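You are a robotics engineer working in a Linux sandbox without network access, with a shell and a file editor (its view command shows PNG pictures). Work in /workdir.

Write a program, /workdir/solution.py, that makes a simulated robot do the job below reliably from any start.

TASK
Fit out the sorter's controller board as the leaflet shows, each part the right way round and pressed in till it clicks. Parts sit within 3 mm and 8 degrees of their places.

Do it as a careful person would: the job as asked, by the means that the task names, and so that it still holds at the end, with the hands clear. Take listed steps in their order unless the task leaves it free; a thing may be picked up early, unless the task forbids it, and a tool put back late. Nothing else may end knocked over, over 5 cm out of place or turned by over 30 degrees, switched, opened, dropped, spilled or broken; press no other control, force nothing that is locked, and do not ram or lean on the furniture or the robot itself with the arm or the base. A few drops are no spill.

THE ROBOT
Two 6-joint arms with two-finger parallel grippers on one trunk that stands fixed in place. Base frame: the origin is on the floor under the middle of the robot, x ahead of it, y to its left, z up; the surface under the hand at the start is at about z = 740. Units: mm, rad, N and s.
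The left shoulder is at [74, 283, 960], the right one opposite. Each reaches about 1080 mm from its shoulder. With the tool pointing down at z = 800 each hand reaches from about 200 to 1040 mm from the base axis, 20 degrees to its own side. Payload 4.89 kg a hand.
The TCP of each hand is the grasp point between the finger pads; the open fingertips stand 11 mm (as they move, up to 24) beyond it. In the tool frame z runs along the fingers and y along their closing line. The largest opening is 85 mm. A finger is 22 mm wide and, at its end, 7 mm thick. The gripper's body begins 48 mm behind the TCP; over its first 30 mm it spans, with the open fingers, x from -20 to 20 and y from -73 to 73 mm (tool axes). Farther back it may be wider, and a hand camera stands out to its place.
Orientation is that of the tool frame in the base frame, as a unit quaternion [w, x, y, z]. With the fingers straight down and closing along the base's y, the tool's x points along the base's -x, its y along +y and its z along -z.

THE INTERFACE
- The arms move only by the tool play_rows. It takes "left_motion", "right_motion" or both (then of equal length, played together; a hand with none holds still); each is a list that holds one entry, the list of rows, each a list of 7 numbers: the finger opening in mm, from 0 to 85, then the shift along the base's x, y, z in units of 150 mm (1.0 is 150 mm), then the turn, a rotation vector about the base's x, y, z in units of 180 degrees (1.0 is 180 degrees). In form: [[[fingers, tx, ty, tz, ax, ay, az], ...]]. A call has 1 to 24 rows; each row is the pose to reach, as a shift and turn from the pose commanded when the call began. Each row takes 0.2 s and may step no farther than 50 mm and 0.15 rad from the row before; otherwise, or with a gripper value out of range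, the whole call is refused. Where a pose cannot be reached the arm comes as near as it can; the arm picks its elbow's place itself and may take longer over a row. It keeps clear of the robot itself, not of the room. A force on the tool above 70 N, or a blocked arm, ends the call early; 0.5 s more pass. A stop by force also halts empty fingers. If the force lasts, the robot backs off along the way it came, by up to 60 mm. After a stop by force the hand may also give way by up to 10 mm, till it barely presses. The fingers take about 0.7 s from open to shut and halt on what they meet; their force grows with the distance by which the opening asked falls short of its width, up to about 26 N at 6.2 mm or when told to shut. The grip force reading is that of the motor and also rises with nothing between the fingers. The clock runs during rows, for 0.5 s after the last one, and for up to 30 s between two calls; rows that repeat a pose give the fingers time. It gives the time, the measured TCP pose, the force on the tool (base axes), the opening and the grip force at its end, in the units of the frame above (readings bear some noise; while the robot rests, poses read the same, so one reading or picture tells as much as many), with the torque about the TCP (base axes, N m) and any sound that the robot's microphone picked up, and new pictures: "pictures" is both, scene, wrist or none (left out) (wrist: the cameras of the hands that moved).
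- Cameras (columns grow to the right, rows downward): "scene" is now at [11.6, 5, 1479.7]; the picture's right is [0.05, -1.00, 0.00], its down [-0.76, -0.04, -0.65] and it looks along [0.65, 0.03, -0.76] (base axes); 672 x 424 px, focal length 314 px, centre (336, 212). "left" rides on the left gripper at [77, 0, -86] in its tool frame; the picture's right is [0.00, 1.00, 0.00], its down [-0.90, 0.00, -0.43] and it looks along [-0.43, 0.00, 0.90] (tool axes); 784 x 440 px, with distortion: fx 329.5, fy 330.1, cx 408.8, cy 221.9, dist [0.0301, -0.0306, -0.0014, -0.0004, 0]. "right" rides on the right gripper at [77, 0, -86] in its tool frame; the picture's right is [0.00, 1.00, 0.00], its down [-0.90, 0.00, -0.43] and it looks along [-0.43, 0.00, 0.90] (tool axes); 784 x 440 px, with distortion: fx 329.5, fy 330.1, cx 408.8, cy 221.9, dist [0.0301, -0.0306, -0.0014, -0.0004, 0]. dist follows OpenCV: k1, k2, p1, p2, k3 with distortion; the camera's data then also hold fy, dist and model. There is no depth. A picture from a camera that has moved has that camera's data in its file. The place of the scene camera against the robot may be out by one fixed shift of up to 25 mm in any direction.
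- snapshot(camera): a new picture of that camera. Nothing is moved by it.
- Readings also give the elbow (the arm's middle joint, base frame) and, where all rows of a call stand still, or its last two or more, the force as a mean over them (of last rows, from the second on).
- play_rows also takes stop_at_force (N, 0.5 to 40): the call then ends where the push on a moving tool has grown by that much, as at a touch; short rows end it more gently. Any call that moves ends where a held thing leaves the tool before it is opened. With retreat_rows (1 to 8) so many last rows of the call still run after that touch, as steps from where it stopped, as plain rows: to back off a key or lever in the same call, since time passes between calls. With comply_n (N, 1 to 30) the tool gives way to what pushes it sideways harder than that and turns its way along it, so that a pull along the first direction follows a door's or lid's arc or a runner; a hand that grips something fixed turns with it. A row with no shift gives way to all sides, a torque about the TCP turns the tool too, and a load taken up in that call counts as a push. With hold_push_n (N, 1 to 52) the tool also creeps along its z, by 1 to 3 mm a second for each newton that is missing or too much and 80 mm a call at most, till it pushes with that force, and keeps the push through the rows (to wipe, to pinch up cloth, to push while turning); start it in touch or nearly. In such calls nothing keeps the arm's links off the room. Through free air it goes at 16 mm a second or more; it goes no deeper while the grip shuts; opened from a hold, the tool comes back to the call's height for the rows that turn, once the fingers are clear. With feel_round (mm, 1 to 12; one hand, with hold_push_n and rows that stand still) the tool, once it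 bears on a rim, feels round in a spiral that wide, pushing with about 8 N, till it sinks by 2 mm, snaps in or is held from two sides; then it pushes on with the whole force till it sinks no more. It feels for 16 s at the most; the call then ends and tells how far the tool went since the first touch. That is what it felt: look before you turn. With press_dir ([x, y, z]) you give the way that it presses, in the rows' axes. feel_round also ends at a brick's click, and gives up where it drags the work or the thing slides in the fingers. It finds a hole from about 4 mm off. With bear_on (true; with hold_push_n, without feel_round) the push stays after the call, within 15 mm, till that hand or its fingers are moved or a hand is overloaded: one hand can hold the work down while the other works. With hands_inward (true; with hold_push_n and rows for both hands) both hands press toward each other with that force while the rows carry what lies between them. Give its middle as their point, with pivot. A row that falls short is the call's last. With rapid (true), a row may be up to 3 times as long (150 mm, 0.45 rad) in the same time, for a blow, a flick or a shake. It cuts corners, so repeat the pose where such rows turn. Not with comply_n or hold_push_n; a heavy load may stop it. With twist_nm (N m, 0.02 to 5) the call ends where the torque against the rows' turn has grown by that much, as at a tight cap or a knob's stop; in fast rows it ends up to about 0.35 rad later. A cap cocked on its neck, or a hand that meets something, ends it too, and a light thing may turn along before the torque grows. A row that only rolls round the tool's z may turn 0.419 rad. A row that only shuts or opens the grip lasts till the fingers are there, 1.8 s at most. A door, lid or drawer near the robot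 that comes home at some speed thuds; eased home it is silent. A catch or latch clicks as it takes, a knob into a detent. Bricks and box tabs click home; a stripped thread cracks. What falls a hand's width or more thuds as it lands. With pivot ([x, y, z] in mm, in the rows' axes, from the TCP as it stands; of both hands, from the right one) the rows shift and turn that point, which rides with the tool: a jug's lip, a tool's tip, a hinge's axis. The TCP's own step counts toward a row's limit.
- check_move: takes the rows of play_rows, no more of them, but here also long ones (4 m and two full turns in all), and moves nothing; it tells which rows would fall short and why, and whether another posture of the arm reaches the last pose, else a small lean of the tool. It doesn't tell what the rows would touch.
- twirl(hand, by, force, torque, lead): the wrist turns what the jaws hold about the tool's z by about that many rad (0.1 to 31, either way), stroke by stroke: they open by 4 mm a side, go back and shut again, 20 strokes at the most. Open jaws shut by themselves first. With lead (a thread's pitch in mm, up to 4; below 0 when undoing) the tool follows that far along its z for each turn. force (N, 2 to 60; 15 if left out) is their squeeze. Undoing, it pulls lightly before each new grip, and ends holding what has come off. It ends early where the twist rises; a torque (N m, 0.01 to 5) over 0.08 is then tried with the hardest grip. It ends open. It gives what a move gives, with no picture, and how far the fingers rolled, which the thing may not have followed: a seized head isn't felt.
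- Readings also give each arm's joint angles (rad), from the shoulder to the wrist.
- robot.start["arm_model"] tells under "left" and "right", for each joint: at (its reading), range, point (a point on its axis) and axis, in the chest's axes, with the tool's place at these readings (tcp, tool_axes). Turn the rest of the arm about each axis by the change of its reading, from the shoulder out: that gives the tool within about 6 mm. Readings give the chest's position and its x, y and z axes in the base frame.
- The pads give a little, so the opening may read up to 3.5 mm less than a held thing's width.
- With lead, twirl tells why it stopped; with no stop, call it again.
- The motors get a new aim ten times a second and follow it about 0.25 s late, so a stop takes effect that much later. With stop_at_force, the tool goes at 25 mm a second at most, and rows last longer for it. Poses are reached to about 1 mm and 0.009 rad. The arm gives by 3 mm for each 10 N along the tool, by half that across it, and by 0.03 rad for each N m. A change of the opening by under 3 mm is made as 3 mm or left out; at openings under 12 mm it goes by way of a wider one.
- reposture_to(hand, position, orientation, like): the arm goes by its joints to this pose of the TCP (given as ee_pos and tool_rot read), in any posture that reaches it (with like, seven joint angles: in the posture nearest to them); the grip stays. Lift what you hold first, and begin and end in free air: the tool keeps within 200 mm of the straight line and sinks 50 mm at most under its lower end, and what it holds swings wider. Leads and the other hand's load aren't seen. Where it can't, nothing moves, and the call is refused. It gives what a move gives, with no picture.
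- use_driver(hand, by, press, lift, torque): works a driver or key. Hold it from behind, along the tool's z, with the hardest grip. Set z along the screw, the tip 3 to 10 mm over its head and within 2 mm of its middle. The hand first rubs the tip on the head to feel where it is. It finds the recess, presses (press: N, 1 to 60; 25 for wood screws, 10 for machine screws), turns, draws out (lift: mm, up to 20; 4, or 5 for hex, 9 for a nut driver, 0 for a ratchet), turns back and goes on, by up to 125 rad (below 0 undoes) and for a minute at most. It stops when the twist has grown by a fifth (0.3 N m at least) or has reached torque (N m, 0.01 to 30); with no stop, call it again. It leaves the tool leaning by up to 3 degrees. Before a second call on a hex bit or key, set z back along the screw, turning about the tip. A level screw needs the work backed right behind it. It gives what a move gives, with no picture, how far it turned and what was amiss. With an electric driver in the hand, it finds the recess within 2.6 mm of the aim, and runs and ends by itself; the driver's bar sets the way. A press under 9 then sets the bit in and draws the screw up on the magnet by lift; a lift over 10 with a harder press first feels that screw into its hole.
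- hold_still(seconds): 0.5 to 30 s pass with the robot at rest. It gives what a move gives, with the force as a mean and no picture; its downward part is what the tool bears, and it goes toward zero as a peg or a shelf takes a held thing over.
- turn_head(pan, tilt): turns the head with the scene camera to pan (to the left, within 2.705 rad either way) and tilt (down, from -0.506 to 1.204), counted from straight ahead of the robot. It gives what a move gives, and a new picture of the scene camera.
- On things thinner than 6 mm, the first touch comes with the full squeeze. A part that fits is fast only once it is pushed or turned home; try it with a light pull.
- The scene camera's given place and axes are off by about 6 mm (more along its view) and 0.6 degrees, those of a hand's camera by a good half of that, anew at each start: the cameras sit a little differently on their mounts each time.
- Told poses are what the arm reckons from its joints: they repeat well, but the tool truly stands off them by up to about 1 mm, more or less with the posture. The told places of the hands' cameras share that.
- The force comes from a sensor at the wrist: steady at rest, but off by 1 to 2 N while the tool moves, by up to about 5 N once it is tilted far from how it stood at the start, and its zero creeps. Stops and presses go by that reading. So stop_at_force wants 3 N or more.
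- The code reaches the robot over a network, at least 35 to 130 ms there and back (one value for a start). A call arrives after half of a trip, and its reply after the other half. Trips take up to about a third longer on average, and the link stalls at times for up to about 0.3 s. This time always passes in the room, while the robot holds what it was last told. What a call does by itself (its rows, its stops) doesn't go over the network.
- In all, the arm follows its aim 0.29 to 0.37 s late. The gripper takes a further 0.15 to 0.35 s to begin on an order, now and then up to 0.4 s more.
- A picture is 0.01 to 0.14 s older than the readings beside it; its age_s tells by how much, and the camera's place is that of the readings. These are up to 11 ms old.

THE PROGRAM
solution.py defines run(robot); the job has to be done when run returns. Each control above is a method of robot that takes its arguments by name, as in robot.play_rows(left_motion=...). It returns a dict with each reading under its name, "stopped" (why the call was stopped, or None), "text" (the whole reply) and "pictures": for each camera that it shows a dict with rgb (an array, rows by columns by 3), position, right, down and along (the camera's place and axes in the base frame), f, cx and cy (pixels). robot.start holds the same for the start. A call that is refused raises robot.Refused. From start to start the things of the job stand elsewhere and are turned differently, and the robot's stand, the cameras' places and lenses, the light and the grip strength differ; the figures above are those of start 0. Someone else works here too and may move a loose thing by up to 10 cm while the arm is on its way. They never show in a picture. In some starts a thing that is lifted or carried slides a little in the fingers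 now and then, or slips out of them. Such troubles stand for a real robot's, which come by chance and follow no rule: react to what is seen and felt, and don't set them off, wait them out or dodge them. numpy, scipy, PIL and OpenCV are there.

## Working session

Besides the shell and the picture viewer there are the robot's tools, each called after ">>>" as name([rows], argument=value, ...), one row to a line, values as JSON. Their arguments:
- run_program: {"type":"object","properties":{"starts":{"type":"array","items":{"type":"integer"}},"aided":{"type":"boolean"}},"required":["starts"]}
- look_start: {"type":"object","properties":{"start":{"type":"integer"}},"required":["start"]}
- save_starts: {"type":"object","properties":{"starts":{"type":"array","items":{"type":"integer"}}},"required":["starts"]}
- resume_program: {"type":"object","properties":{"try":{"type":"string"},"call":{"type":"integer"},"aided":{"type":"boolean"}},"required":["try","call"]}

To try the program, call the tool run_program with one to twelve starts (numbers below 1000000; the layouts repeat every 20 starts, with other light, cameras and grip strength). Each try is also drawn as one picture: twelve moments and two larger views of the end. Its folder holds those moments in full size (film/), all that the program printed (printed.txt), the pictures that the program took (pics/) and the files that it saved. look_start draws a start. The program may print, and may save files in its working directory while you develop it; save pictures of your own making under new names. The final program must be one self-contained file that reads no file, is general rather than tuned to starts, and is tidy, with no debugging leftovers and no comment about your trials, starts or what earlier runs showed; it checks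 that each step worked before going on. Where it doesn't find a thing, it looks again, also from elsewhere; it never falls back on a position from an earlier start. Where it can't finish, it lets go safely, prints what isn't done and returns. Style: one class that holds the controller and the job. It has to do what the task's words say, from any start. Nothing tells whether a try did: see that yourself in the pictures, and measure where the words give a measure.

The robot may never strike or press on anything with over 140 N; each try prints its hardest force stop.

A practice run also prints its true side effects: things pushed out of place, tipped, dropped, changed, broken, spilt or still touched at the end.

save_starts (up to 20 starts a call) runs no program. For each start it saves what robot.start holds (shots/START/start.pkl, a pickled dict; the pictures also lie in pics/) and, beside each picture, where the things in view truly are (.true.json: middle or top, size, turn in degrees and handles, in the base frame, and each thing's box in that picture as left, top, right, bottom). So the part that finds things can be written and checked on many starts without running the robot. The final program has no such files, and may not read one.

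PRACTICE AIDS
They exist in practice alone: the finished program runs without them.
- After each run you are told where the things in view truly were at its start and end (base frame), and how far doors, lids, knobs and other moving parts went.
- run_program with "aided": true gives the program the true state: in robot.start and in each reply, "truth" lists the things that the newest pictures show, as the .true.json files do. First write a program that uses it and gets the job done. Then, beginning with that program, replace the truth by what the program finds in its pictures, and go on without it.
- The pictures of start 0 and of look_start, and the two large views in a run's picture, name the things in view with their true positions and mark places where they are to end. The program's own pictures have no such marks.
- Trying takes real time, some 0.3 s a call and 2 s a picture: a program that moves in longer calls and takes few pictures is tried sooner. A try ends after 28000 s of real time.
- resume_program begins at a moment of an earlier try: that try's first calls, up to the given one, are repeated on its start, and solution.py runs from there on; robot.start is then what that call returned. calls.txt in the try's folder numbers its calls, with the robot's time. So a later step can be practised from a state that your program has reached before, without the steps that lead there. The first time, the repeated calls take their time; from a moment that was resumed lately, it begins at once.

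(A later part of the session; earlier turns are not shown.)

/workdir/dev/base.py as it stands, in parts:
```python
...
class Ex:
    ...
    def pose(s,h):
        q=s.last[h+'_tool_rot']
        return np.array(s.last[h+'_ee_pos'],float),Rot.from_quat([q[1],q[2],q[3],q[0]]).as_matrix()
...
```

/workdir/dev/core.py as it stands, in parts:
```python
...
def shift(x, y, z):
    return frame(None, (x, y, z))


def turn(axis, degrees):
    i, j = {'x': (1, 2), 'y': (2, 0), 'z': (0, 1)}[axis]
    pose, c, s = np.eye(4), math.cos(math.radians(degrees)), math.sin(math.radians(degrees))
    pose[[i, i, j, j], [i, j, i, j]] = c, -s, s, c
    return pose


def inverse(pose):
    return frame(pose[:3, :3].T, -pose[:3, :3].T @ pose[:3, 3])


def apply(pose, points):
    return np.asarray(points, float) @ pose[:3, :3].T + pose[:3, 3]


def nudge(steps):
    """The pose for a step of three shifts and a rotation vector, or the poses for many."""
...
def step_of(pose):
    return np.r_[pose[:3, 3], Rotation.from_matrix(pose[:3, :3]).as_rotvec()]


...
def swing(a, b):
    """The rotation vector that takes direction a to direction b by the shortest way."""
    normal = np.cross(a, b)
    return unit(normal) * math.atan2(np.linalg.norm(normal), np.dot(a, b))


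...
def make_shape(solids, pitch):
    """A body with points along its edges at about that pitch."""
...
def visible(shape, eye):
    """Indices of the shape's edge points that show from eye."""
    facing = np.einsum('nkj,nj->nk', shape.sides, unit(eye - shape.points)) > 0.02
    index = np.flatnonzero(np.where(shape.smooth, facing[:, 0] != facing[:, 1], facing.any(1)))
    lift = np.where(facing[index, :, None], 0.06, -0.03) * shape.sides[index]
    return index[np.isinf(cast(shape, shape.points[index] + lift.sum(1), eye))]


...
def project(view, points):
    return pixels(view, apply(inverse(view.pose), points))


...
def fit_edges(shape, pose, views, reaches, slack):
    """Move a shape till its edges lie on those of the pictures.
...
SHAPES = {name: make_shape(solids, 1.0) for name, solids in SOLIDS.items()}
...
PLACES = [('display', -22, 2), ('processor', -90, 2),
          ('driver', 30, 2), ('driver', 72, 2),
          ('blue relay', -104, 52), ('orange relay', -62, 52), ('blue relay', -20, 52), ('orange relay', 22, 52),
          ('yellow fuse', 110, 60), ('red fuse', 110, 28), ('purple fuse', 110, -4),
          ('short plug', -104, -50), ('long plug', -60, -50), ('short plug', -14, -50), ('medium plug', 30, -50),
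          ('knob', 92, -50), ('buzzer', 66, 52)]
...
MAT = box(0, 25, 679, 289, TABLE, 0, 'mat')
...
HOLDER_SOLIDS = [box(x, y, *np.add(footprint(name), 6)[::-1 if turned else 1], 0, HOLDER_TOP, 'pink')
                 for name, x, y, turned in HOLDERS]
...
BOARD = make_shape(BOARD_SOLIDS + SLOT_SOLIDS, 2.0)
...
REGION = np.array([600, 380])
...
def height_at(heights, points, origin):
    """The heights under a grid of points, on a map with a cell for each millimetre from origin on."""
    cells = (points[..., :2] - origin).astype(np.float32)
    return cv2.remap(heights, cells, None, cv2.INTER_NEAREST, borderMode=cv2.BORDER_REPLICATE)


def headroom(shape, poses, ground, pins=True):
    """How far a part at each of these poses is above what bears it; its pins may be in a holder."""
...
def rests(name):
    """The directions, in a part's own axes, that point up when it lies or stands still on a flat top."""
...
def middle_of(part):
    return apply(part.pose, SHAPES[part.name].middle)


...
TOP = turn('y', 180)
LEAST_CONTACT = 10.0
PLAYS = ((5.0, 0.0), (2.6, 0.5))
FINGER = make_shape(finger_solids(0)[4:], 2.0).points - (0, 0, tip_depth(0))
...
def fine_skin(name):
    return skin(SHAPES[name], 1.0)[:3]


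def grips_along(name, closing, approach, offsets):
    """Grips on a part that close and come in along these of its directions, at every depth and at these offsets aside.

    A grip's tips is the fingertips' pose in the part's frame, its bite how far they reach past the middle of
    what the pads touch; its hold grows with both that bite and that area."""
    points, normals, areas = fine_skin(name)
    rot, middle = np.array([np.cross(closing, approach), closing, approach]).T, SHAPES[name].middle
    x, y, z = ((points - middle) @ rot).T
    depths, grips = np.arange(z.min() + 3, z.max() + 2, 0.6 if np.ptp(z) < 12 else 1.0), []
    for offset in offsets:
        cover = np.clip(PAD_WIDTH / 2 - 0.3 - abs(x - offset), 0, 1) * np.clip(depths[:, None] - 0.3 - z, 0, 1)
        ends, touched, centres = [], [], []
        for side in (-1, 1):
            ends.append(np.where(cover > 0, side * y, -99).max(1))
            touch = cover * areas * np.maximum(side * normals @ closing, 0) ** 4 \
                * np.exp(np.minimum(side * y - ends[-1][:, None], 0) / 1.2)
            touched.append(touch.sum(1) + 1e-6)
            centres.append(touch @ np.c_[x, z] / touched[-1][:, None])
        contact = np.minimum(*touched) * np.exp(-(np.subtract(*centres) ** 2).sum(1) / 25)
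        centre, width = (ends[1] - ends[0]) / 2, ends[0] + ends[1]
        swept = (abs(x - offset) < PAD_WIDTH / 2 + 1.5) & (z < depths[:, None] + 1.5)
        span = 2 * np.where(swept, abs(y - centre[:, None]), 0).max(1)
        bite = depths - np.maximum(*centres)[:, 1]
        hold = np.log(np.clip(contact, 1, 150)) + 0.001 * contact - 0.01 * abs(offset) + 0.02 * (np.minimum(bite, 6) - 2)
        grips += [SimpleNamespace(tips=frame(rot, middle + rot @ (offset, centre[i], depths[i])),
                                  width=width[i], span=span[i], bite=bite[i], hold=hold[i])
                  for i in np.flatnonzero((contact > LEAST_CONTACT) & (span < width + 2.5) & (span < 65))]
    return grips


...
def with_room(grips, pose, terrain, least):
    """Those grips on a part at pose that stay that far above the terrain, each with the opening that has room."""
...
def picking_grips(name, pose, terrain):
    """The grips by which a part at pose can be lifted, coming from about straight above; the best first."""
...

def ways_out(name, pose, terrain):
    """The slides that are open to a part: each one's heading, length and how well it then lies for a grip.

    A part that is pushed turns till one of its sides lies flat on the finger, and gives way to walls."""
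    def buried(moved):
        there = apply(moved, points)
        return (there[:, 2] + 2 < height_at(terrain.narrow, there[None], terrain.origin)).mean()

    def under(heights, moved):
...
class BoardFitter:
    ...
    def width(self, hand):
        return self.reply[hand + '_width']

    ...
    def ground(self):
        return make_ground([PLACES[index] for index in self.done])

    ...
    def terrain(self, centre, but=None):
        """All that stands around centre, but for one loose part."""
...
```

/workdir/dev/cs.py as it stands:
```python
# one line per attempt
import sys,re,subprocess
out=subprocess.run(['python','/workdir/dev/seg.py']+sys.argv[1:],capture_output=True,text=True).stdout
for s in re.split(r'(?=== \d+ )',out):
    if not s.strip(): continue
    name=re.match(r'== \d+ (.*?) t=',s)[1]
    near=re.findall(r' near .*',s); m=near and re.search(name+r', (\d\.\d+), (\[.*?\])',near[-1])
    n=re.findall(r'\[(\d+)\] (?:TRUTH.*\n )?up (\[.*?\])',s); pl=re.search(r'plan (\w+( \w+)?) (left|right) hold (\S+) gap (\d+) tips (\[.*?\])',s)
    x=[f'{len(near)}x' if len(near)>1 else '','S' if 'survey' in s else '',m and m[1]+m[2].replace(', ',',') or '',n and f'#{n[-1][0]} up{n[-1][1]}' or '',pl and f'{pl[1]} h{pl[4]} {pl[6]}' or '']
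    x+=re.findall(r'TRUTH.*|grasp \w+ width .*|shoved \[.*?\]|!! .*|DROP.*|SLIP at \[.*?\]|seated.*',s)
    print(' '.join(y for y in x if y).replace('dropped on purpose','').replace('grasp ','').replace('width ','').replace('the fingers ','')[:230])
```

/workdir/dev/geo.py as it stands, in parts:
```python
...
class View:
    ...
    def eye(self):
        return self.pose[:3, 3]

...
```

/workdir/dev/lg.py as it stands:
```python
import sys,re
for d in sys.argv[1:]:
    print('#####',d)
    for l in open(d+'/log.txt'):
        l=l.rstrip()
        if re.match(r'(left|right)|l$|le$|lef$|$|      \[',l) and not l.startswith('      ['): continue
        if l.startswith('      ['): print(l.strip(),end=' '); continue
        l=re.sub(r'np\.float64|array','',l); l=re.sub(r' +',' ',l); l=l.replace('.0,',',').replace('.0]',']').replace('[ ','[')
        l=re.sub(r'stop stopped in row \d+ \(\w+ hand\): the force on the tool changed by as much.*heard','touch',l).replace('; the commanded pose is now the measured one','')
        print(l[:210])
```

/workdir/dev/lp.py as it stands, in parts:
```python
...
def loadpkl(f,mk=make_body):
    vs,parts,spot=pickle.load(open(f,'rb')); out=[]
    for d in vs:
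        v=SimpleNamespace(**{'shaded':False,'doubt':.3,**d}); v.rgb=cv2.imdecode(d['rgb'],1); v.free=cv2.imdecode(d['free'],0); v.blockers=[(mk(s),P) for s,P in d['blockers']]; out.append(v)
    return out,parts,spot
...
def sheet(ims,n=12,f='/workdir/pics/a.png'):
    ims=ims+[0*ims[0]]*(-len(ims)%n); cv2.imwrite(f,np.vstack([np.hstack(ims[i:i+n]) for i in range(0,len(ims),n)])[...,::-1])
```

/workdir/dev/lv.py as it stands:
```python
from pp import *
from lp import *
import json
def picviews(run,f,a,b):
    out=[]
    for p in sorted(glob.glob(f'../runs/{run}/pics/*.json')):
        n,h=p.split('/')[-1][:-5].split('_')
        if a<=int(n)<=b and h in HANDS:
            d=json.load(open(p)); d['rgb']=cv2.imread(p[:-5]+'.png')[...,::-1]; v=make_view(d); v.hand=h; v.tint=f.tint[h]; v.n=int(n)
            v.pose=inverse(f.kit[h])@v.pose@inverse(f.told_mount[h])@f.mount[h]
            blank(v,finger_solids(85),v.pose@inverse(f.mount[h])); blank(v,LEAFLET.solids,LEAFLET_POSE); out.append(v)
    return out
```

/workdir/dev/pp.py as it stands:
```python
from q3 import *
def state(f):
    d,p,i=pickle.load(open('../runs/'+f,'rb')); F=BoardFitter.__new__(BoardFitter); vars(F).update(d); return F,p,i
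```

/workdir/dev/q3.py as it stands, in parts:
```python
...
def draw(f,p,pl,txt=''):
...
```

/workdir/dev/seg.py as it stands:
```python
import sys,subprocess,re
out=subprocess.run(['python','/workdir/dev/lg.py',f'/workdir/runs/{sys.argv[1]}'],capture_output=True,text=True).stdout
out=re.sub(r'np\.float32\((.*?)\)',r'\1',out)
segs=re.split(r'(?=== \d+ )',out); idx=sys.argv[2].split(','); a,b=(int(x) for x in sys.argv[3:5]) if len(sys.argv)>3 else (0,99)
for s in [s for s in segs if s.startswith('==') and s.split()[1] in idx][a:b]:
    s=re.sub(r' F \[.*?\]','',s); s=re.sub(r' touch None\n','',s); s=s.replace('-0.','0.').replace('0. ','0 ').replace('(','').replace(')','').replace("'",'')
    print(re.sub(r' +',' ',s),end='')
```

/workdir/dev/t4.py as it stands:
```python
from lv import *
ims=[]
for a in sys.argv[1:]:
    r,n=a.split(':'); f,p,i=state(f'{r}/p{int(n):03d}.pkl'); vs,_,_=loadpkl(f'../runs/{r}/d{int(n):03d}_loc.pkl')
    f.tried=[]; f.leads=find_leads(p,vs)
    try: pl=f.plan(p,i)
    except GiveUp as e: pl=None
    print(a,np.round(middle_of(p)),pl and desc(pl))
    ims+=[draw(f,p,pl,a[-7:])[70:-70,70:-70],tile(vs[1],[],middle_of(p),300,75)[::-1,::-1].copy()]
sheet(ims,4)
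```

```bash
cd /workdir; export OMP_NUM_THREADS=1; echo 131; python dev/cs.py 015_start131 9 | cut -c1-150; echo 133; python dev/cs.py 015_start133 8 | cut -c1-150 | head -14;  python dev/cs.py 015_start133 10 | cut -c1-150 | head -12; cat dev/q3.py
```

```text
131
0.79[232,-92,3] #76 up[0.01 1. 0.07] lay down h3.5 [0 -2. 8.4] right 19.9 / 20.0 SLIP at [191. -123. 105.] !! the red fuse slipped out of the fingers
0.69[155,-123,0] #78 up[0.69 0.72 0.08] shove h0.0 [20.4 -19.1 6.6] shoved [0.3 -14.9 2.5]
0.69[154,-125,-0] #80 up[0.57 0.82 0.09] shove h0.0 [21.4 -14.7 21.6] shoved [-18.2 -29.2 0.5]
0.8[151,-132,-5] #82 up[0.01 1. 0.05] shove h0.0 [-3. -2.5 26.5] shoved [-63.4 -10 0 ]
2x 0.82[151,-132,-5] #85 up[0.01 1. 0.07] shove h0.0 [-3. -2.9 26.4] shoved [-63.3 -9.6 0.2]
0.82[93,-140,-5] #87 up[0 1. 0.05] hand over h2.1 [0 -1.5 -3.6] right 19.2 / 19.0 left 6.1 / 6.0 DROP at [69. -39. 110.] !! 
2x S 0.85[92,-109,3] #92 up[0 1. 0.04] hand over h2.9 [0 -1.6 -3.6] right 19.2 / 19.0 left 6.1 / 6.0 SLIP at [97. 9. 105.] !! the red fuse slipped out
2x 0.83[74,-42,15] #97 up[0.02 1. 0.06] shove h0.0 [-4.9 0.1 -23.2] shoved [1.7 8.5 0.1]
0.83[77,-34,15] #99 up[0.01 1. 0.05] shove h0.0 [-20.8 -2. 18.5] shoved [-8.9 -2.2 0 ]
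0.83[73,-36,15] #101 up[0.01 1. 0.05] shove h0.0 [-5.4 0.1 -25.2] shoved [0.3 6.1 0.3]
0.83[74,-33,15] #103 up[0.01 1. 0.04] shove h0.0 [22.8 -1.9 6.6] shoved [12. 1.3 0.8]
0.81[93,-27,15] #105 up[0.02 1. 0.07] shove h0.0 [-1.5 0.5 -22.1] shoved [8.4 3.5 0.4]
0.79[93,-27,16] #107 up[0.01 1. 0.05] shove h0.0 [6.7 0.5 -18.6] shoved [8.5 0.4 0 ]
0.77[94,-27,16] #109 up[0.01 1. 0 ] shove h0.0 [-1.5 -1.9 -22. ] shoved [7.7 4.4 0.4]
0.79[94,-27,15] #111 up[0.02 1. 0.05] shove h0.0 [6.7 0.5 -18.6] shoved [8.6 0.5 0.1]
0.78[94,-27,16] #113 up[0.02 1. 0.01] shove h0.0 [-1.5 -1.4 -22.1] shoved [8. 4.9 0 ]
0.79[94,-27,15] #115 up[0.03 1. 0.06] shove h0.0 [7.2 0.3 -20.6] shoved [9. 0.3 0.2]
0.79[94,-27,16] #117 up[0.07 1. 0.04] shove h0.0 [0.2 -3.1 30.5] shoved [-8.4 -2.5 0.2]
0.78[90,-28,16] #119 up[0.04 1. 0.03] shove h0.0 [9.6 -1.7 -17.8] shoved [8.8 0.4 0.4]
0.8[91,-27,16] #121 up[0.08 1. 0.03] shove h0.0 [0.2 -3.1 30.5] shoved [-8.2 -3. 0.2]
0.76[83,-29,15] #197 up[0.01 1. 0.03] shove h0.0 [14. 0.9 -17.7] shoved [9.1 -2.3 0.2]
0.77[84,-29,15] #199 up[0 1. 0.03] shove h0.0 [14. 0.8 -17.7] shoved [9.5 -1.2 0 ]
0.77[86,-28,15] #201 up[0.02 1. 0.05] shove h0.0 [16.6 0.8 -16.3] shoved [9.4 -1. 0.4]
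0.78[87,-28,15] #203 up[0 1. 0.06] shove h0.0 [16.6 0.1 -16.2] shoved [9.3 0 0.5]
0.8[88,-27,15] #205 up[0 1. 0.06] shove h0.0 [16. 0.2 -21.2] shoved [9. 0.7 0.3]
0.77[88,-27,15] #207 up[0.01 1. 0.08] shove h0.0 [15. 0.4 -19.5] shoved [8.5 0.5 0.2]
0.78[88,-27,15] #209 up[0 1. 0.06] shove h0.0 [16. 0.1 -21.2] shoved [8.6 0 0 ]
0.79[88,-28,15] #211 up[0 1. 0.07] shove h0.0 [19.2 0.1 -14.7] shoved [14.2 0.3 0.5]
133
0.82[-404,-27,-5] #52 up[0.02 1. 0.05] hand over h2.6 [0 -1.4 -3.6] left 19.2 / 19.0 right 5.9 / 6.0 DROP at [104. 42. 105.] !! 
2x S 0.8[56,-26,15] #57 up[0.01 1. 0.07] shove h0.0 [0 0.4 -19.5] shoved [-9.5 0 0.4]
0.82[53,-26,15] #59 up[0.01 1. 0.09] shove h0.0 [0 -3.3 26.3] shoved [8.8 0.1 0.3]
0.81[57,-27,15] #61 up[0.01 1. 0.07] shove h0.0 [7.8 0.4 -19. ] shoved [-7.7 4.9 0.1]
0.84[57,-26,15] #63 up[0.01 1. 0.08] shove h0.0 [0 0.6 -19.5] shoved [-8.6 0.6 0.7]
0.81[55,-26,15] #65 up[0.01 1. 0.09] shove h0.0 [-3. -3.3 26.3] shoved [23.6 0.5 0.3]
0.8[73,-27,15] #67 up[0.01 1. 0.09] shove h0.0 [26. -1.4 6.4] shoved [0.2 8.7 0.5]
0.8[74,-23,15] #69 up[0 1. 0.08] shove h0.0 [0 -2.9 26.4] shoved [9.1 0.5 0.1]
0.82[77,-23,15] #71 up[0.01 1. 0.07] shove h0.0 [0 0.3 -19.5] shoved [-9.2 0.1 0 ]
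0.81[75,-23,15] #73 up[0.01 1. 0.09] shove h0.0 [0 -3.4 26.3] shoved [8.6 0.7 0 ]
0.8[79,-24,15] #75 up[0.01 1. 0.08] shove h0.0 [0 0.5 -19.5] shoved [-9. 0.2 0.3]
0.82[77,-24,15] #77 up[0 1. 0.09] shove h0.0 [0 -3.2 26.4] shoved [9. 0.7 0.1]
0.8[80,-24,15] #79 up[0 1. 0.07] shove h0.0 [0 0.4 -19.5] shoved [-8.8 0.5 0.1]
0.8[78,-23,15] #81 up[0.01 1. 0.09] shove h0.0 [0 -3.4 26.3] shoved [19.4 -1.1 0.4]
0.76[185,-65,14] #105 up[0 0 1.] press h5.2 [0 0 2.] right 5.9 / 6.0 DROP at [112. -4. 92.] !! 
0.56[136,-4,9] #108 up[0.88 0.47 0.05] shove h0.0 [16.4 16.9 -7.9] shoved [-4.6 -7.9 0.2]
0.61[136,-4,9] #110 up[0.87 0.49 0.06] shove h0.0 [17.7 17.6 -9.4] shoved [-3.8 -7.8 0.1]
0.58[136,-4,9] #112 up[0.84 0.55 0.06] shove h0.0 [15.3 6.2 33.5] shoved [-4.2 8.6 0.1]
0.55[136,-4,10] #114 up[0.84 0.55 0.06] shove h0.0 [15.6 6. 33.4] shoved [-4.3 7.7 0.3]
0.54[136,-4,10] #116 up[0.83 0.56 0.06] shove h0.0 [15.6 5.9 33.5] shoved [-3.8 7.9 0.3]
0.56[136,-4,10] #118 up[0.83 0.55 0.07] shove h0.0 [2.5 11.2 -21.4] shoved [0.1 -8.6 0.3]
0.54[136,-4,10] #120 up[0.83 0.55 0.07] shove h0.0 [2.4 11.2 -21.4] shoved [0.9 -8.7 0 ]
0.57[136,-4,10] #122 up[0.84 0.55 0.06] shove h0.0 [12. 20.9 -8.9] shoved [-4.5 -7.4 0.3]
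0.56[136,-4,10] #124 up[0.84 0.55 0.06] shove h0.0 [15.2 5.7 31.5] shoved [-4. 8. 0.]
0.55[136,-2,10] #126 up[0.8 0.6 0.07] shove h0.0 [1.5 2.7 30.6] shoved [0.5 8.9 0.3]
0.57[136,3,11] #128 up[0.82 0.57 0.07] shove h0.0 [0.9 4.3 -23.3] shoved [0.6 -8.6 0.2]
from q2 import *
def draw(f,p,pl,txt=''):
    c=middle_of(p); T=f.terrain(c,p); k=2
    im=cv2.resize(cv2.cvtColor(np.clip((T.narrow+8)*4+60,0,255).astype(np.uint8),cv2.COLOR_GRAY2RGB),None,fx=k,fy=k,interpolation=cv2.INTER_NEAREST)
    def poly(sol,P,col):
        for s in sol: cv2.polylines(im,[cv2.convexHull(np.round((apply(P,corners_of(s))[:,:2]-T.origin+.5)*k).astype(np.int32))],True,col)
    poly(SOLIDS[p.name],p.pose,(255,0,255))
    if pl:
        g=pl.grip; fs=finger_solids(g.gap); P=pl.pose@g.tips@shift(0,0,-tip_depth(g.gap)); poly(fs[::4],P,(255,255,0))
        if pl.way=='shove': poly(fs[::4],shift(*pl.slide)@P,(255,0,0))
    im=im[::-1][40:-42,40:-42].copy(); cv2.putText(im,txt+' '+(pl.way if pl else 'NONE'),(2,12),0,.45,(0,255,0)); return im
if __name__=='__main__':
  from lp import sheet
  ims=[]
  for s in map(int,sys.argv[1:]):
    A,_,P,K=pickle.load(open(f'oldA/A{s}.pkl','rb')); f=mk(K); f.loose=distinct(P); G=make_ground([])
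    for p in f.loose:
        k=-headroom(SHAPES[p.name],p.pose[None],G)[0]; p.sunk=k; p.pose=shift(0,0,k*(0<k<2.5))@p.pose
    for i,(n,_,_) in enumerate(PLACES):
        c=[p for p in f.loose if p.name==n]
        if c:
            p=c[0]; t0=time.time()
            if 'fuse' in n:
                try: pl=f.plan(p,i)
                except GiveUp as e: pl=None
                if pl and pl.way=='shove': print([(round(g.hold,1),np.round(g.tips[:3,1]).tolist(),round(g.room,1),round(g.gap)) for g in picking_grips(n,p.pose,f.terrain(middle_of(p),p))[:2]])
                if pl and pl.way=='hand over' and s<4: print(s,n,desc(pl))
                if not pl or pl.way in('shove','lay down'): print(s,n,'%.1f'%p.sunk,pl and desc(pl),'%.1fs'%(time.time()-t0)); ims.append(draw(f,p,pl,str(s)))
            f.loose=[q for q in f.loose if q is not p]
        f.done.add(i)
  sheet(ims,5)
```

```bash
cd /workdir/dev; export OMP_NUM_THREADS=1; python t4.py 015_start131:97 015_start131:107 015_start133:57 015_start133:77 015_start133:108 015_start131:82
```

```text
015_start131:97 [ 74. -42.  15.] shove [ 2. 19.  0.] w2.5 [ 69.  -69.3  13.8]
015_start131:107 [ 93. -27.  16.] shove [9. 2. 0.] w0.5 [ 70.2 -32.4  14.2]
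015_start133:57 [ 56. -26.  15.] shove [-9.  1.  0.] w0.5 [ 79.2 -27.9  13.9]
015_start133:77 [ 77. -24.  15.] shove [ 9. -0.  0.] w0.6 [ 54.4 -22.4  13.9]
015_start133:108 [136.  -4.   9.] shove [-4. -8.  0.] w-0.6 [154.5  13.5   2.1]
015_start131:82 [ 151. -132.   -5.] shove [9. 1. 0.] w0.4 [ 127.4 -136.    -6.8]
```

View /workdir/pics/a.png

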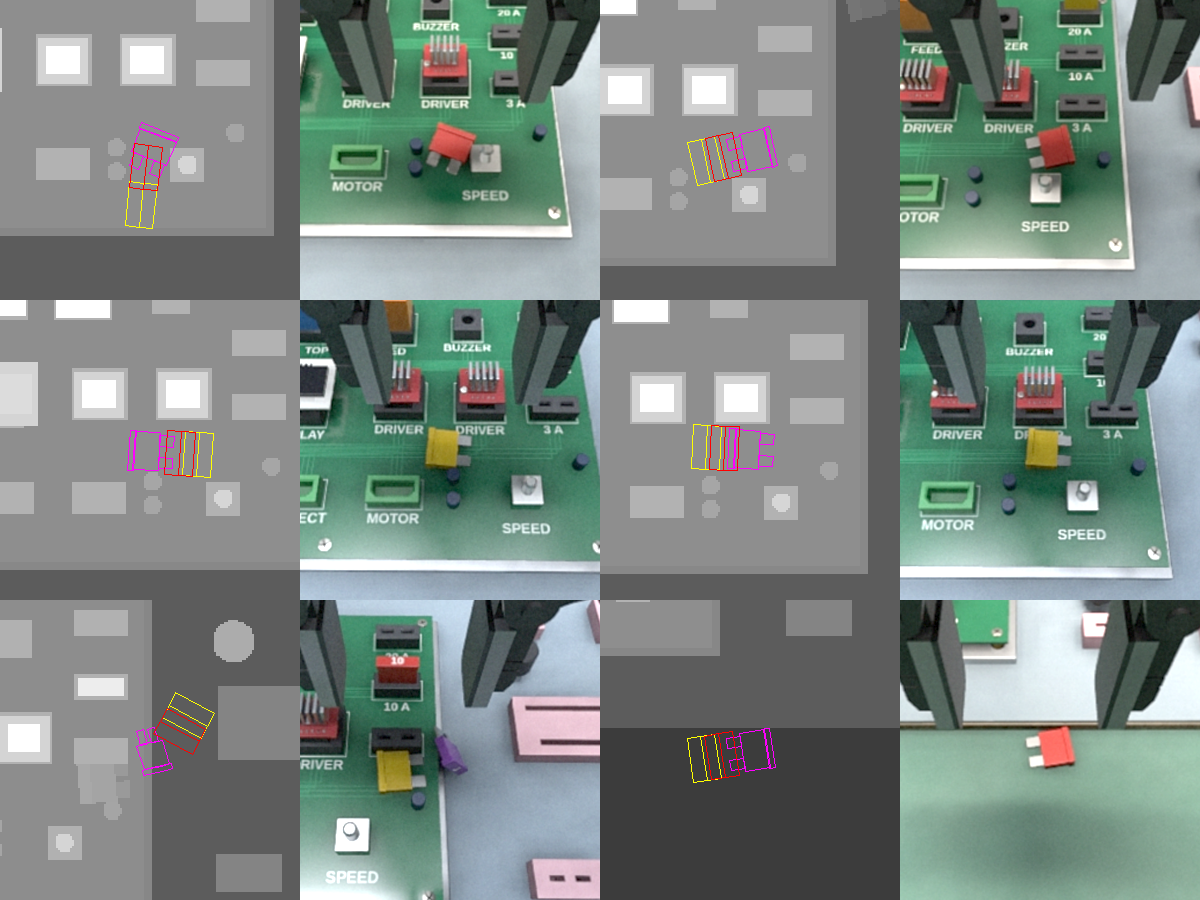

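```bash
cd /workdir; python - <<'E'
import re
s=open('src/e_plan.py').read()
s=s.replace('''def grips_along(name, closing, approach, offsets):
    """Grips on a part that close and come in along these of its directions, at every depth and at these offsets aside.

    A grip's tips is the fingertips' pose in the part's frame, its bite how far they reach past the middle of
    what the pads touch; its hold grows with both that bite and that area."""
    points, normals, areas = fine_skin(name)
''','''def grips_along(name, closing, approach, offsets, rough=False):
    """Grips on a part that close and come in along these of its directions, at every depth and at these offsets aside.

    A grip's tips is the fingertips' pose in the part's frame, its bite how far they reach past the middle of
    what the pads touch; its hold grows with both that bite and that area. A rough one makes do with corners."""
    points, normals, areas = fine_skin(name)
    squareness, skew, least = (1, 14, 2.0) if rough else (4, 5, 10.0)
''')
s=s.replace("np.maximum(side * normals @ closing, 0) ** 4 \\","np.maximum(side * normals @ closing, 0) ** squareness \\")
s=s.replace("np.exp(-(np.subtract(*centres) ** 2).sum(1) / 25)","np.exp(-(np.subtract(*centres) ** 2).sum(1) / skew ** 2)")
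s=s.replace("width=width[i], span=span[i], bite=bite[i], hold=hold[i])","width=width[i], span=span[i], bite=bite[i], hold=hold[i], rough=rough)")
s=s.replace("(contact > LEAST_CONTACT)","(contact > least)").replace("LEAST_CONTACT = 10.0\n","")
s=s.replace('''def ways_out(''','''def rough_grips(name, pose, terrain, every=10):
    """The grips from straight above at any heading, which may be good for no more than moving a part; the best first."""
    side = pose[:3, np.abs(pose[2, :3]).argmin()]
    headings = math.degrees(math.atan2(side[1], side[0])) + np.arange(0, 180, every)
    rots = [(inverse(pose) @ turn('z', heading) @ TOP)[:3, :3] for heading in headings]
    grips = [grip for rot in rots for grip in grips_along(name, rot[:, 1], rot[:, 2], np.arange(-14, 15, 2), True)]
    return with_room(grips, pose, terrain, 0.4)


def ways_out(''')
open('src/e_plan.py','w').write(s)
E
python dev/build.py; cd dev; cat > u2.py <<'E'
from pp import *
import core
from lp import sheet
f,p,i=state('015_start133/p057.pkl'); f.loose=[]; f.leads=[]; f.felt=[]; f.tried=[]
rng=np.random.default_rng(int(sys.argv[1])); name=sys.argv[2]; i=[n for n,_,_ in PLACES].index(name); f.done=set(range(i))
G=f.ground(); sh=SHAPES[name]
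tilts=[nudge([0,0,0,*(swing(up,(0,0,1)) if up[2]>-.99 else (math.pi,0,0))]) for up in rests(name) if abs(up[1])>.9 or 'fuse' not in name]
R=[]; ims=[]; t0=time.time()
while len(R)<int(sys.argv[3]):
    P=shift(rng.uniform(-20,165),rng.uniform(-100,100),0)@turn('z',rng.uniform(0,360))@tilts[rng.integers(len(tilts))]@shift(*-sh.middle)
    P[2,3]-=headroom(sh,P[None],G)[0]
    pts=apply(P,sh.points); low=pts[:,2].min(); under=height_at(G.heights,pts[None],-REGION)[0]
    if low>13 or (under<low-.5).mean()>.3: continue
    part=SimpleNamespace(name=name,pose=P,quality=1,score=100); T=f.terrain(middle_of(part),part)
    r=[]
    for plays in (((5.,0),(2.6,.5)),((5.,0),(2.6,.5),(1.4,1.))):
        core.PLAYS=plays
        g=picking_grips(name,P,T); rg=rough_grips(name,P,T)
        r+=[g[0].hold if g else -9,rg[0].hold if rg else -9]
    R.append(r)
    if r[1]<0 and r[0]<0: ims.append(draw(f,part,None,'%.1f'%r[3])[70:-70:2,70:-70:2])
R=np.array(R); print(time.time()-t0)
for k,n in enumerate(['aligned','rough','aligned tight','rough tight']): print(n,[(t,round((R[:,k]>t).mean(),2)) for t in (-8,0,1,1.9)])
if ims: sheet(ims[:32],8)
E
OMP_NUM_THREADS=1 python u2.py 0 'yellow fuse' 120
```

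```text
114.22410702705383
aligned [(-8, np.float64(0.46)), (0, np.float64(0.46)), (1, np.float64(0.45)), (1.9, np.float64(0.39))]
rough [(-8, np.float64(0.93)), (0, np.float64(0.92)), (1, np.float64(0.8)), (1.9, np.float64(0.57))]
aligned tight [(-8, np.float64(0.48)), (0, np.float64(0.48)), (1, np.float64(0.47)), (1.9, np.float64(0.4))]
rough tight [(-8, np.float64(0.94)), (0, np.float64(0.92)), (1, np.float64(0.8)), (1.9, np.float64(0.57))]
```

View /workdir/pics/a.png

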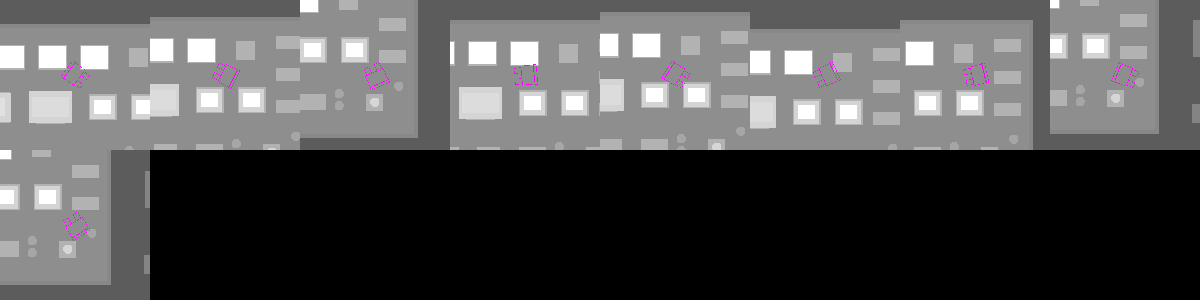

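```bash
cd /workdir/dev; export OMP_NUM_THREADS=1; grep -n "aim board" ../runs/015_start128/log.txt | cut -c1-80 | tail -22; cat > u3.py <<'E'
from lp import *
H=make_shape(HOLDER_SOLIDS+[MAT],3.0)
for r,n in [('015_start128',126),('015_start128',223),('015_start123',138),('015_start133',192),('015_start131',183)]:
    vs,_,_=loadpkl(f'../runs/{r}/d{n:03d}_rev.pkl')
    for sh,nm in ((BOARD,'board'),(H,'holders')):
        P,share,_=fit_edges(sh,np.eye(4),vs,(8,6,4,3,2,1.5),(3,3,.3,.001,.001,.02))
        print(r,n,nm,round(share,2),np.round(step_of(P)[[0,1,2,5]]*(1,1,1,57.3),2))
E
python u3.py
```

```text
43:  aim board 0.79 [-0.01 -0.06  0.04  0.01]
61:  aim board 0.77 [-0.08  0.27  0.13 -0.03]
104:  aim board 0.78 [ 0.04 -0.07  0.16 -0.01]
128:  aim board 0.78 [-0.2   0.1   0.02 -0.02]
180:  aim board 0.78 [-0.08  0.49 -0.11 -0.  ]
202:  aim board 0.80 [ 0.29  0.31 -0.11 -0.02]
262:  aim board 0.78 [ 0.34  0.36 -0.2  -0.03]
312:  aim board 0.78 [ 0.01  0.46 -0.25 -0.07]
349:  aim board 0.82 [ 0.56 -0.09 -0.38 -0.07]
512:  aim board 0.39 [ 0.41  0.21 -0.39  0.54]
534:  aim board 0.47 [ 0.4   0.78 -0.39  0.79]
556:  aim board 0.46 [ 0.36  0.83 -0.34  0.81]
624:  aim board 0.72 [ 0.85  1.91 -0.3   0.67]
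646:  aim board 0.75 [ 0.73  1.85 -0.32  0.71]
705:  aim board 0.72 [ 0.21  2.7  -0.25  0.69]
727:  aim board 0.80 [ 0.52  2.84 -0.22  0.66]
781:  aim board 0.80 [ 0.51  3.09 -0.1   0.7 ]
818:  aim board 0.76 [0.31 3.   0.07 0.76]
853:  aim board 0.73 [ 0.29  2.95 -0.01  0.77]
872:  aim board 0.73 [ 0.27  2.96 -0.06  0.74]
892:  aim board 0.72 [ 0.93  2.61 -0.26  0.71]
015_start128 126 board 0.41 [ 0.64 -0.17 -0.05  0.65]
015_start128 126 holders 0.91 [ 0.34  0.1  -0.33 -0.04]
015_start128 223 board 0.4 [ 0.88  0.23 -0.05  0.74]
015_start128 223 holders 0.9 [ 0.37  0.31 -0.33 -0.01]
015_start123 138 board 0.56 [-0.4   1.07 -0.1   0.02]
015_start123 138 holders 0.91 [-0.23  0.37 -0.39  0.02]
015_start133 192 board 0.58 [ 0.23  1.2  -0.05 -0.02]
015_start133 192 holders 0.91 [ 0.11  0.57 -0.42 -0.01]
015_start131 183 board 0.56 [ 0.05  1.05 -0.    0.01]
015_start131 183 holders 0.9 [-0.02  0.36 -0.31  0.02]
```

```bash
cd /workdir; export OMP_NUM_THREADS=1; python dev/cs.py 015_start138 10 | cut -c1-200 | head -16; python dev/seg.py 015_start138 10 | cut -c1-200 | sed -n 1,50p; python dev/cs.py 015_start138 15 | cut -c1-200 | head -12
```

```text
0.73[195,-32,3] #85 up[0.02 1. 0.07] lay down h2.2 [0 0.5 5.5] right 0.0 / 20.0 !! did not get the purple fuse as planned
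0.74[197,-29,3] #87 up[0.02 1. 0.07] shove h0.0 [5.7 -3. 27.6] shoved [29.2 -5.2 0.3]
0.73[219,-32,3] #89 up[0 1. 0.06] lay down h2.9 [0 -1. 0.9] right 0.0 / 19.0 !! did not get the purple fuse as planned
0.72[219,-32,3] #91 up[0.01 1. 0.07] lay down h2.4 [0 0.9 0.9] right 0.0 / 19.0 !! did not get the purple fuse as planned
0.72[219,-32,3] #93 up[0 1. 0.06] hand over h2.0 [0 0.1 -3.5] right 0.0 / 19.0 !! did not get the purple fuse as planned
2x S 0.72[219,-32,3] #96 up[0 1. 0.07] hand over h2.2 [0 0.5 -3.6] right 0.0 / 19.0 !! did not get the purple fuse as planned
0.71[219,-31,3] #98 up[0 1. 0.05] hand over h1.9 [0 0.9 -3.6] right 0.0 / 19.0 !! did not get the purple fuse as planned
0.71[219,-31,3] #100 up[0 1. 0.06] lay down h2.2 [0 0.7 5.5] right 0.0 / 20.0 !! did not get the purple fuse as planned
2x S 0.73[220,-32,3] #103 up[0 1. 0.08] lay down h2.4 [0 0.8 0.9] right 0.0 / 19.0 !! did not get the purple fuse as planned
0.72[220,-33,3] #105 up[0.01 1. 0.05] lay down h2.5 [0 -1.3 5.4] !! something is in the way at the purple fuse
0.73[220,-32,2] #107 up[0 1. 0.07] shove h0.0 [14. -2.1 30.7] shoved [40.9 16.1 0.2]
0.73[253,-18,2] #109 up[0 1. 0.06] hand over h2.2 [0 -1.3 -3.6] right 19.4 / 19.0 left 6.1 / 6.0 DROP at [86. -36. 105.] !! 
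0.76[84,-70,15] #113 up[0.02 1. 0.08] shove h0.0 [0.1 -3.4 29.2] shoved [-12.9 -5.7 0.2]
0.76[78,-73,15] #115 up[0.04 1. 0.07] lay down h2.5 [0 0.6 0.6] right 19.8 / 19.0
0.81[70,-214,-5] #117 up[0 1. 0.03] hand over h2.8 [0 -1.8 -5.1] right 19.4 / 19.0 left 6.1 / 6.0 SLIP at [89. -32. 105.] !! the purple fuse slipped out of the fingers
2x 0.72[88,-74,15] #122 up[0.01 1. 0.04] lay down h3.6 [0 -2.1 5.4] right 20.1 / 20.0
== 10 purple fuse t=1136
 near [195. -32. 3.] [purple fuse, 0.73, [195, -32, 3]]
[85] up [0.02 1. 0.07]
 plan lay down right hold 2.2 gap 25 tips [0 0.5 5.5] [0 -1. 0.07] False
 pre 0.77 [0 0.1 0 ]
[86] down arrived False short 0.5 room 0.8
 grasp right width 0.0 / 20.0
 !! the fingers did not get the purple fuse as planned
== 10 purple fuse t=1161
 near [195. -32. 3.] [purple fuse, 0.74, [197, -29, 3]]
[87] up [0.02 1. 0.07]
 plan shove right hold 0.0 gap 0 tips [5.7 -3. 27.6] [0.02 -1. 0.07] False
 pre 0.71 [0 0.2 0.1]
[88] shove touch [0.2 0.5 -1.5] [0.9, 1.1, 0.2]
 shoved [29.2 -5.2 0.3] [28.6 -4.9 0 ] [0.5, 1.1, 0.2]
== 10 purple fuse t=1185
 near [222. -34. 3.] [purple fuse, 0.73, [219, -32, 3], knob, 0.29, [196, 5, 21]]
[89] up [0 1. 0.06]
 plan lay down right hold 2.9 gap 30 tips [0 -1. 0.9] [0 -1. 0.06] False
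 pre 0.78 [0.1 0.1 0 ]
[90] down arrived False short 1.7 room 0.4
 grasp right width 0.0 / 19.0
 !! the fingers did not get the purple fuse as planned
== 10 purple fuse t=1210
 near [219. -32. 3.] [purple fuse, 0.72, [219, -32, 3], knob, 0.31, [194, 5, 21]]
[91] up [0.01 1. 0.07]
 plan lay down right hold 2.4 gap 30 tips [0 0.9 0.9] [0 -1. 0.07] False
 pre 0.80 [0.3 0.1 0.2]
[92] down arrived False short 1.5 room 0.7
 grasp right width 0.0 / 19.0
 !! the fingers did not get the purple fuse as planned
== 10 purple fuse t=1232
 near [219. -32. 3.] [purple fuse, 0.72, [219, -32, 3]]
[93] up [0 1. 0.06]
 plan hand over right hold 2.0 gap 29 tips [0 0.1 -3.5] [0 -1. 0.06] 4.1, [0., 0., 11.]
 pre 0.80 [0.1 0 0 ]
[94] down arrived False short 1.2 room 0.9
 grasp right width 0.0 / 19.0
 !! the fingers did not get the purple fuse as planned
== 10 purple fuse t=1255
 near [219. -32. 3.] [purple fuse, 0.72, [219, -32, 3], knob, 0.28, [196, 4, 21]]
[95] survey [purple fuse, 0.63, [219, -31, 3]]
 near [219. -31. 3.] [purple fuse, 0.72, [219, -32, 3]]
[96] up [0 1. 0.07]
 plan hand over right hold 2.2 gap 29 tips [0 0.5 -3.6] [0 -1. 0.07] 3.8, [0., 0., 12.]
 pre 0.79 [0 0.3 0 ]
[97] down arrived False short 1.5 room 0.5
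 grasp right width 0.0 / 19.0
 !! the fingers did not get the purple fuse as planned
== 10 purple fuse t=1344
!! a place to look at is out of reach
S !! a place to look at is out of reach
S !! a place to look at is out of reach
2x 0.31[-483,214,3] #187 up[0.03 1. 0.01] hand over h3.6 [0 -6.1 -4.8] TRUTH checkered cloth d 82.3 tilt 0 mine 91 !! the knob has moved
0.5[-411,55,5] #189 up[0.09 0.93 0.35] hand over h2.5 [0 -2.2 -5.2] TRUTH checkered cloth d 97.6 tilt 0 mine 70 !! the knob has moved
!! a place to look at is out of reach
0.44[-414,120,4] #191 up[0.08 0.94 0.34] hand over h2.8 [0 -2.1 1.4] TRUTH checkered cloth d 54.9 tilt 0 mine 70 !! the knob has moved
!! a place to look at is out of reach
!! a place to look at is out of reach
!! a place to look at is out of reach
0.39[413,-50,3] #194 up[0.01 1. 0.01] hand over h3.1 [0 -2.1 -4.9] TRUTH black buzzer d 286.9 tilt 0 mine 91 !! the knob has moved
!! a place to look at is out of reach
```

```bash
cd /workdir/dev; export OMP_NUM_THREADS=1; python t4.py 015_start138:85 015_start138:89 015_start138:96 015_start138:105; grep -n "down arrived" ../runs/015_start138/log.txt | sed -n 12,24p; ls ../runs/015_start138/film | head -3; grep -i -n "knob" ../runs/015_start138/printed.txt | tail -3 | cut -c1-300
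```

```text
015_start138:85 [195. -32.   3.] lay down right h2.2 lean1 gap25 room0.8 [ 0.  -0.5  5.5] c[1. 0. 0.]
015_start138:89 [219. -32.   3.] lay down right h2.9 lean0 gap30 room0.4 [ 0.  -1.   0.9] c[1. 0. 0.]
015_start138:96 [219. -32.   3.] hand over right h2.2 lean0 gap29 room0.5 [ 0.  -0.5 -3.6] c[1. 0. 0.] take 3.8 [-0.  0. 12.] c[0. 1. 0.] lean0
015_start138:105 [220. -33.   3.] lay down right h2.9 lean0 gap25 room0.4 [ 0.  -1.3  5.4] c[1. 0. 0.]
215:  down arrived True short 0.1 room 2.0 F [-0.4, 0.3, 0.5]
237:  down arrived True short 0.4 room 1.9 F [-0.5, -0.2, 0.5]
260:  down arrived True short 0.1 room 0.5 F [0.5, -0.4, 1.1]
271:  down arrived True short 0.3 room 2.2 F [-0.5, 0.0, 0.1]
293:  down arrived True short -1.2 room 0.6 F [-1.4, 0.6, 4.6]
315:  down arrived True short -1.7 room 0.7 F [-1.1, 0.5, 4.0]
338:  down arrived False short 0.5 room 0.8 F [-0.1, 0.7, 0.4]
359:  down arrived False short 1.7 room 0.4 F [0.1, 0.9, 0.7]
370:  down arrived False short 1.5 room 0.7 F [0.6, 0.6, -0.1]
381:  down arrived False short 1.2 room 0.9 F [-0.1, 0.6, 1.3]
395:  down arrived False short 1.5 room 0.5 F [0.1, 1.1, 0.6]
406:  down arrived False short 1.7 room 0.4 F [0.0, 0.7, -0.4]
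417:  down arrived False short 1.4 room 1.0 F [0.0, 0.9, 0.7]
00_0s.png
01_83s.png
02_162s.png
44:Setback: the knob has moved.
50:Setback: no knob was found.
52:Not fitted: knob, buzzer
```

View /workdir/pics/a.png

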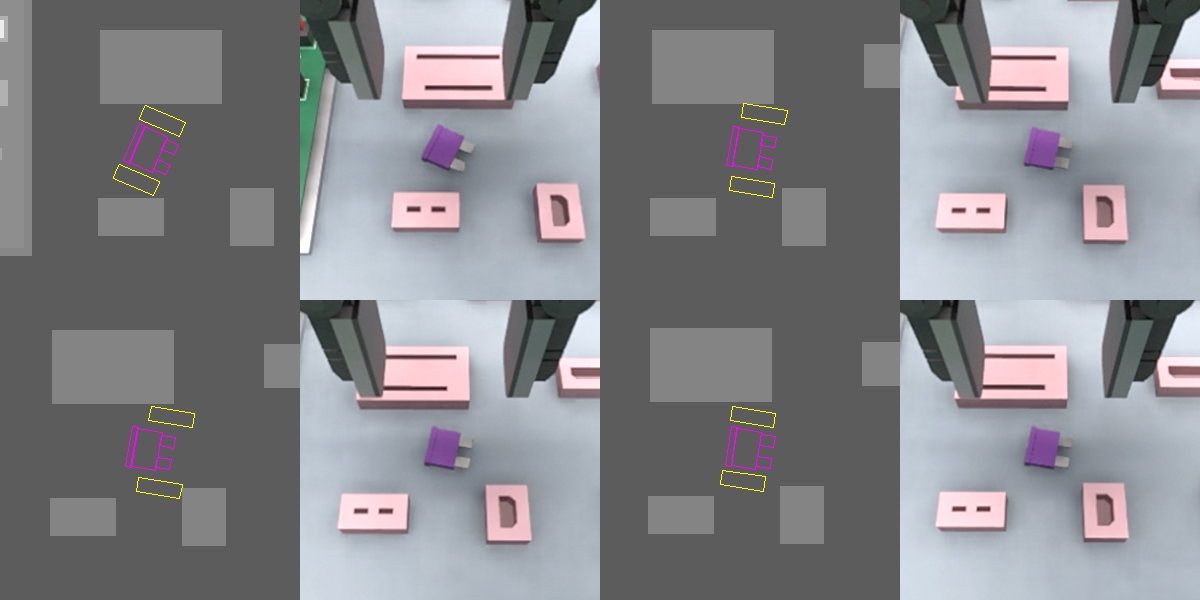

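```bash
cd /workdir/dev; export OMP_NUM_THREADS=1; cat > u4.py <<'E'
from lp import *
ims=[]
for f in sys.argv[1:]:
    vs,parts,_=loadpkl(glob.glob(f'../runs/{f.split(":")[0]}/d{int(f.split(":")[1]):03d}_*.pkl')[0],mk=lambda s:make_shape(s,.7))
    v=vs[1]; size=460; half=34; c=middle_of(parts[0])
    uv=project(v,np.array(c,float)); h=half*v.focal[0]/apply(inverse(v.pose),c)[2]
    M=np.array([[size/2/h,0,size/2-uv[0]*size/2/h],[0,size/2/h,size/2-uv[1]*size/2/h]])
    im=cv2.warpAffine(v.rgb,M,(size,size),flags=cv2.INTER_CUBIC); im=(255*(im/max(60,np.percentile(im,98))).clip(0,1)**.6).astype(np.uint8)
    for sh,P in v.blockers:
        i=visible(sh,apply(inverse(P),v.pose[:3,3])); pts=apply(P,sh.points[i])
        for u,w in np.round(project(v,pts)@M[:,:2].T+M[:,2]).astype(int):
            if 0<=u<size and 0<=w<size: im[w,u]=(255,255,0)
    ims.append(im)
sheet(ims,3)
E
ls ../runs/015_start123 | grep held.pkl | head -30 | tr '\n' ' '; python u4.py 015_start123:3 015_start123:4 015_start138:111
```

```text
d003_held.pkl d008_held.pkl d013_held.pkl d014_held.pkl d019_held.pkl d020_held.pkl d024_held.pkl d025_held.pkl d030_held.pkl d031_held.pkl d036_held.pkl d037_held.pkl d042_held.pkl d043_held.pkl d048_held.pkl d049_held.pkl d057_held.pkl d058_held.pkl d065_held.pkl d066_held.pkl d071_held.pkl d072_held.pkl d076_held.pkl d077_held.pkl d082_held.pkl d092_held.pkl d093_held.pkl d098_held.pkl d099_held.pkl d103_held.pkl Traceback (most recent call last):
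  File "/workdir/dev/u4.py", line 5, in <module>
    v=vs[1]; size=460; half=34; c=middle_of(parts[0])
      ~~^^^
IndexError: list index out of range
```

View /workdir/pics/a.png

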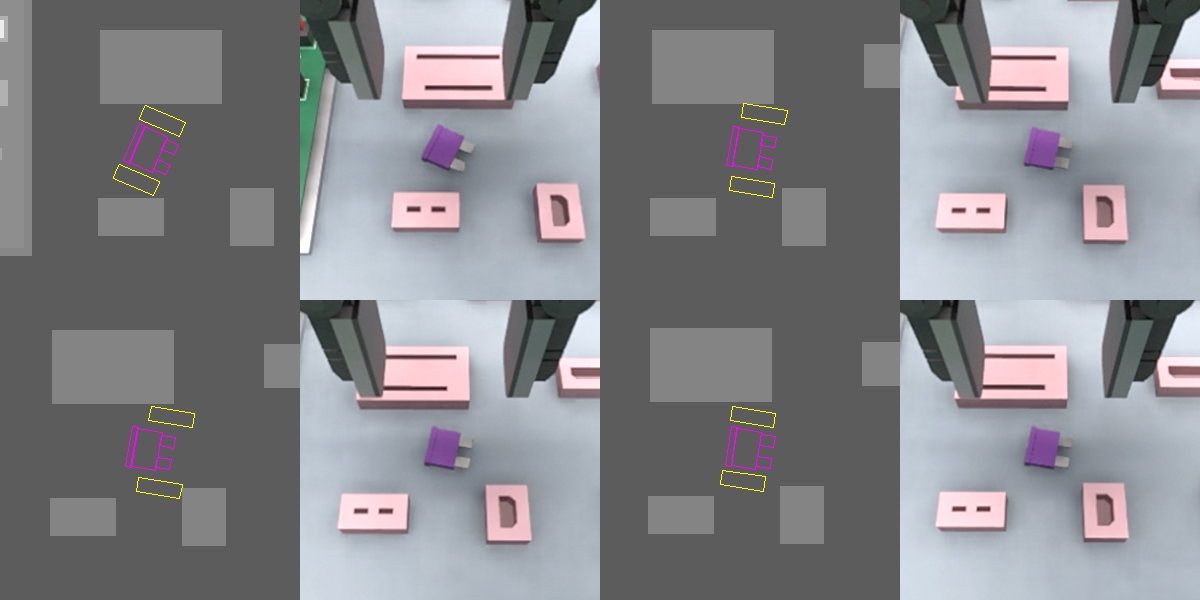

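```bash
cd /workdir/dev; export OMP_NUM_THREADS=1; python u4.py 015_start123:3 015_start123:71 015_start123:76
```

```text
(no output)
```

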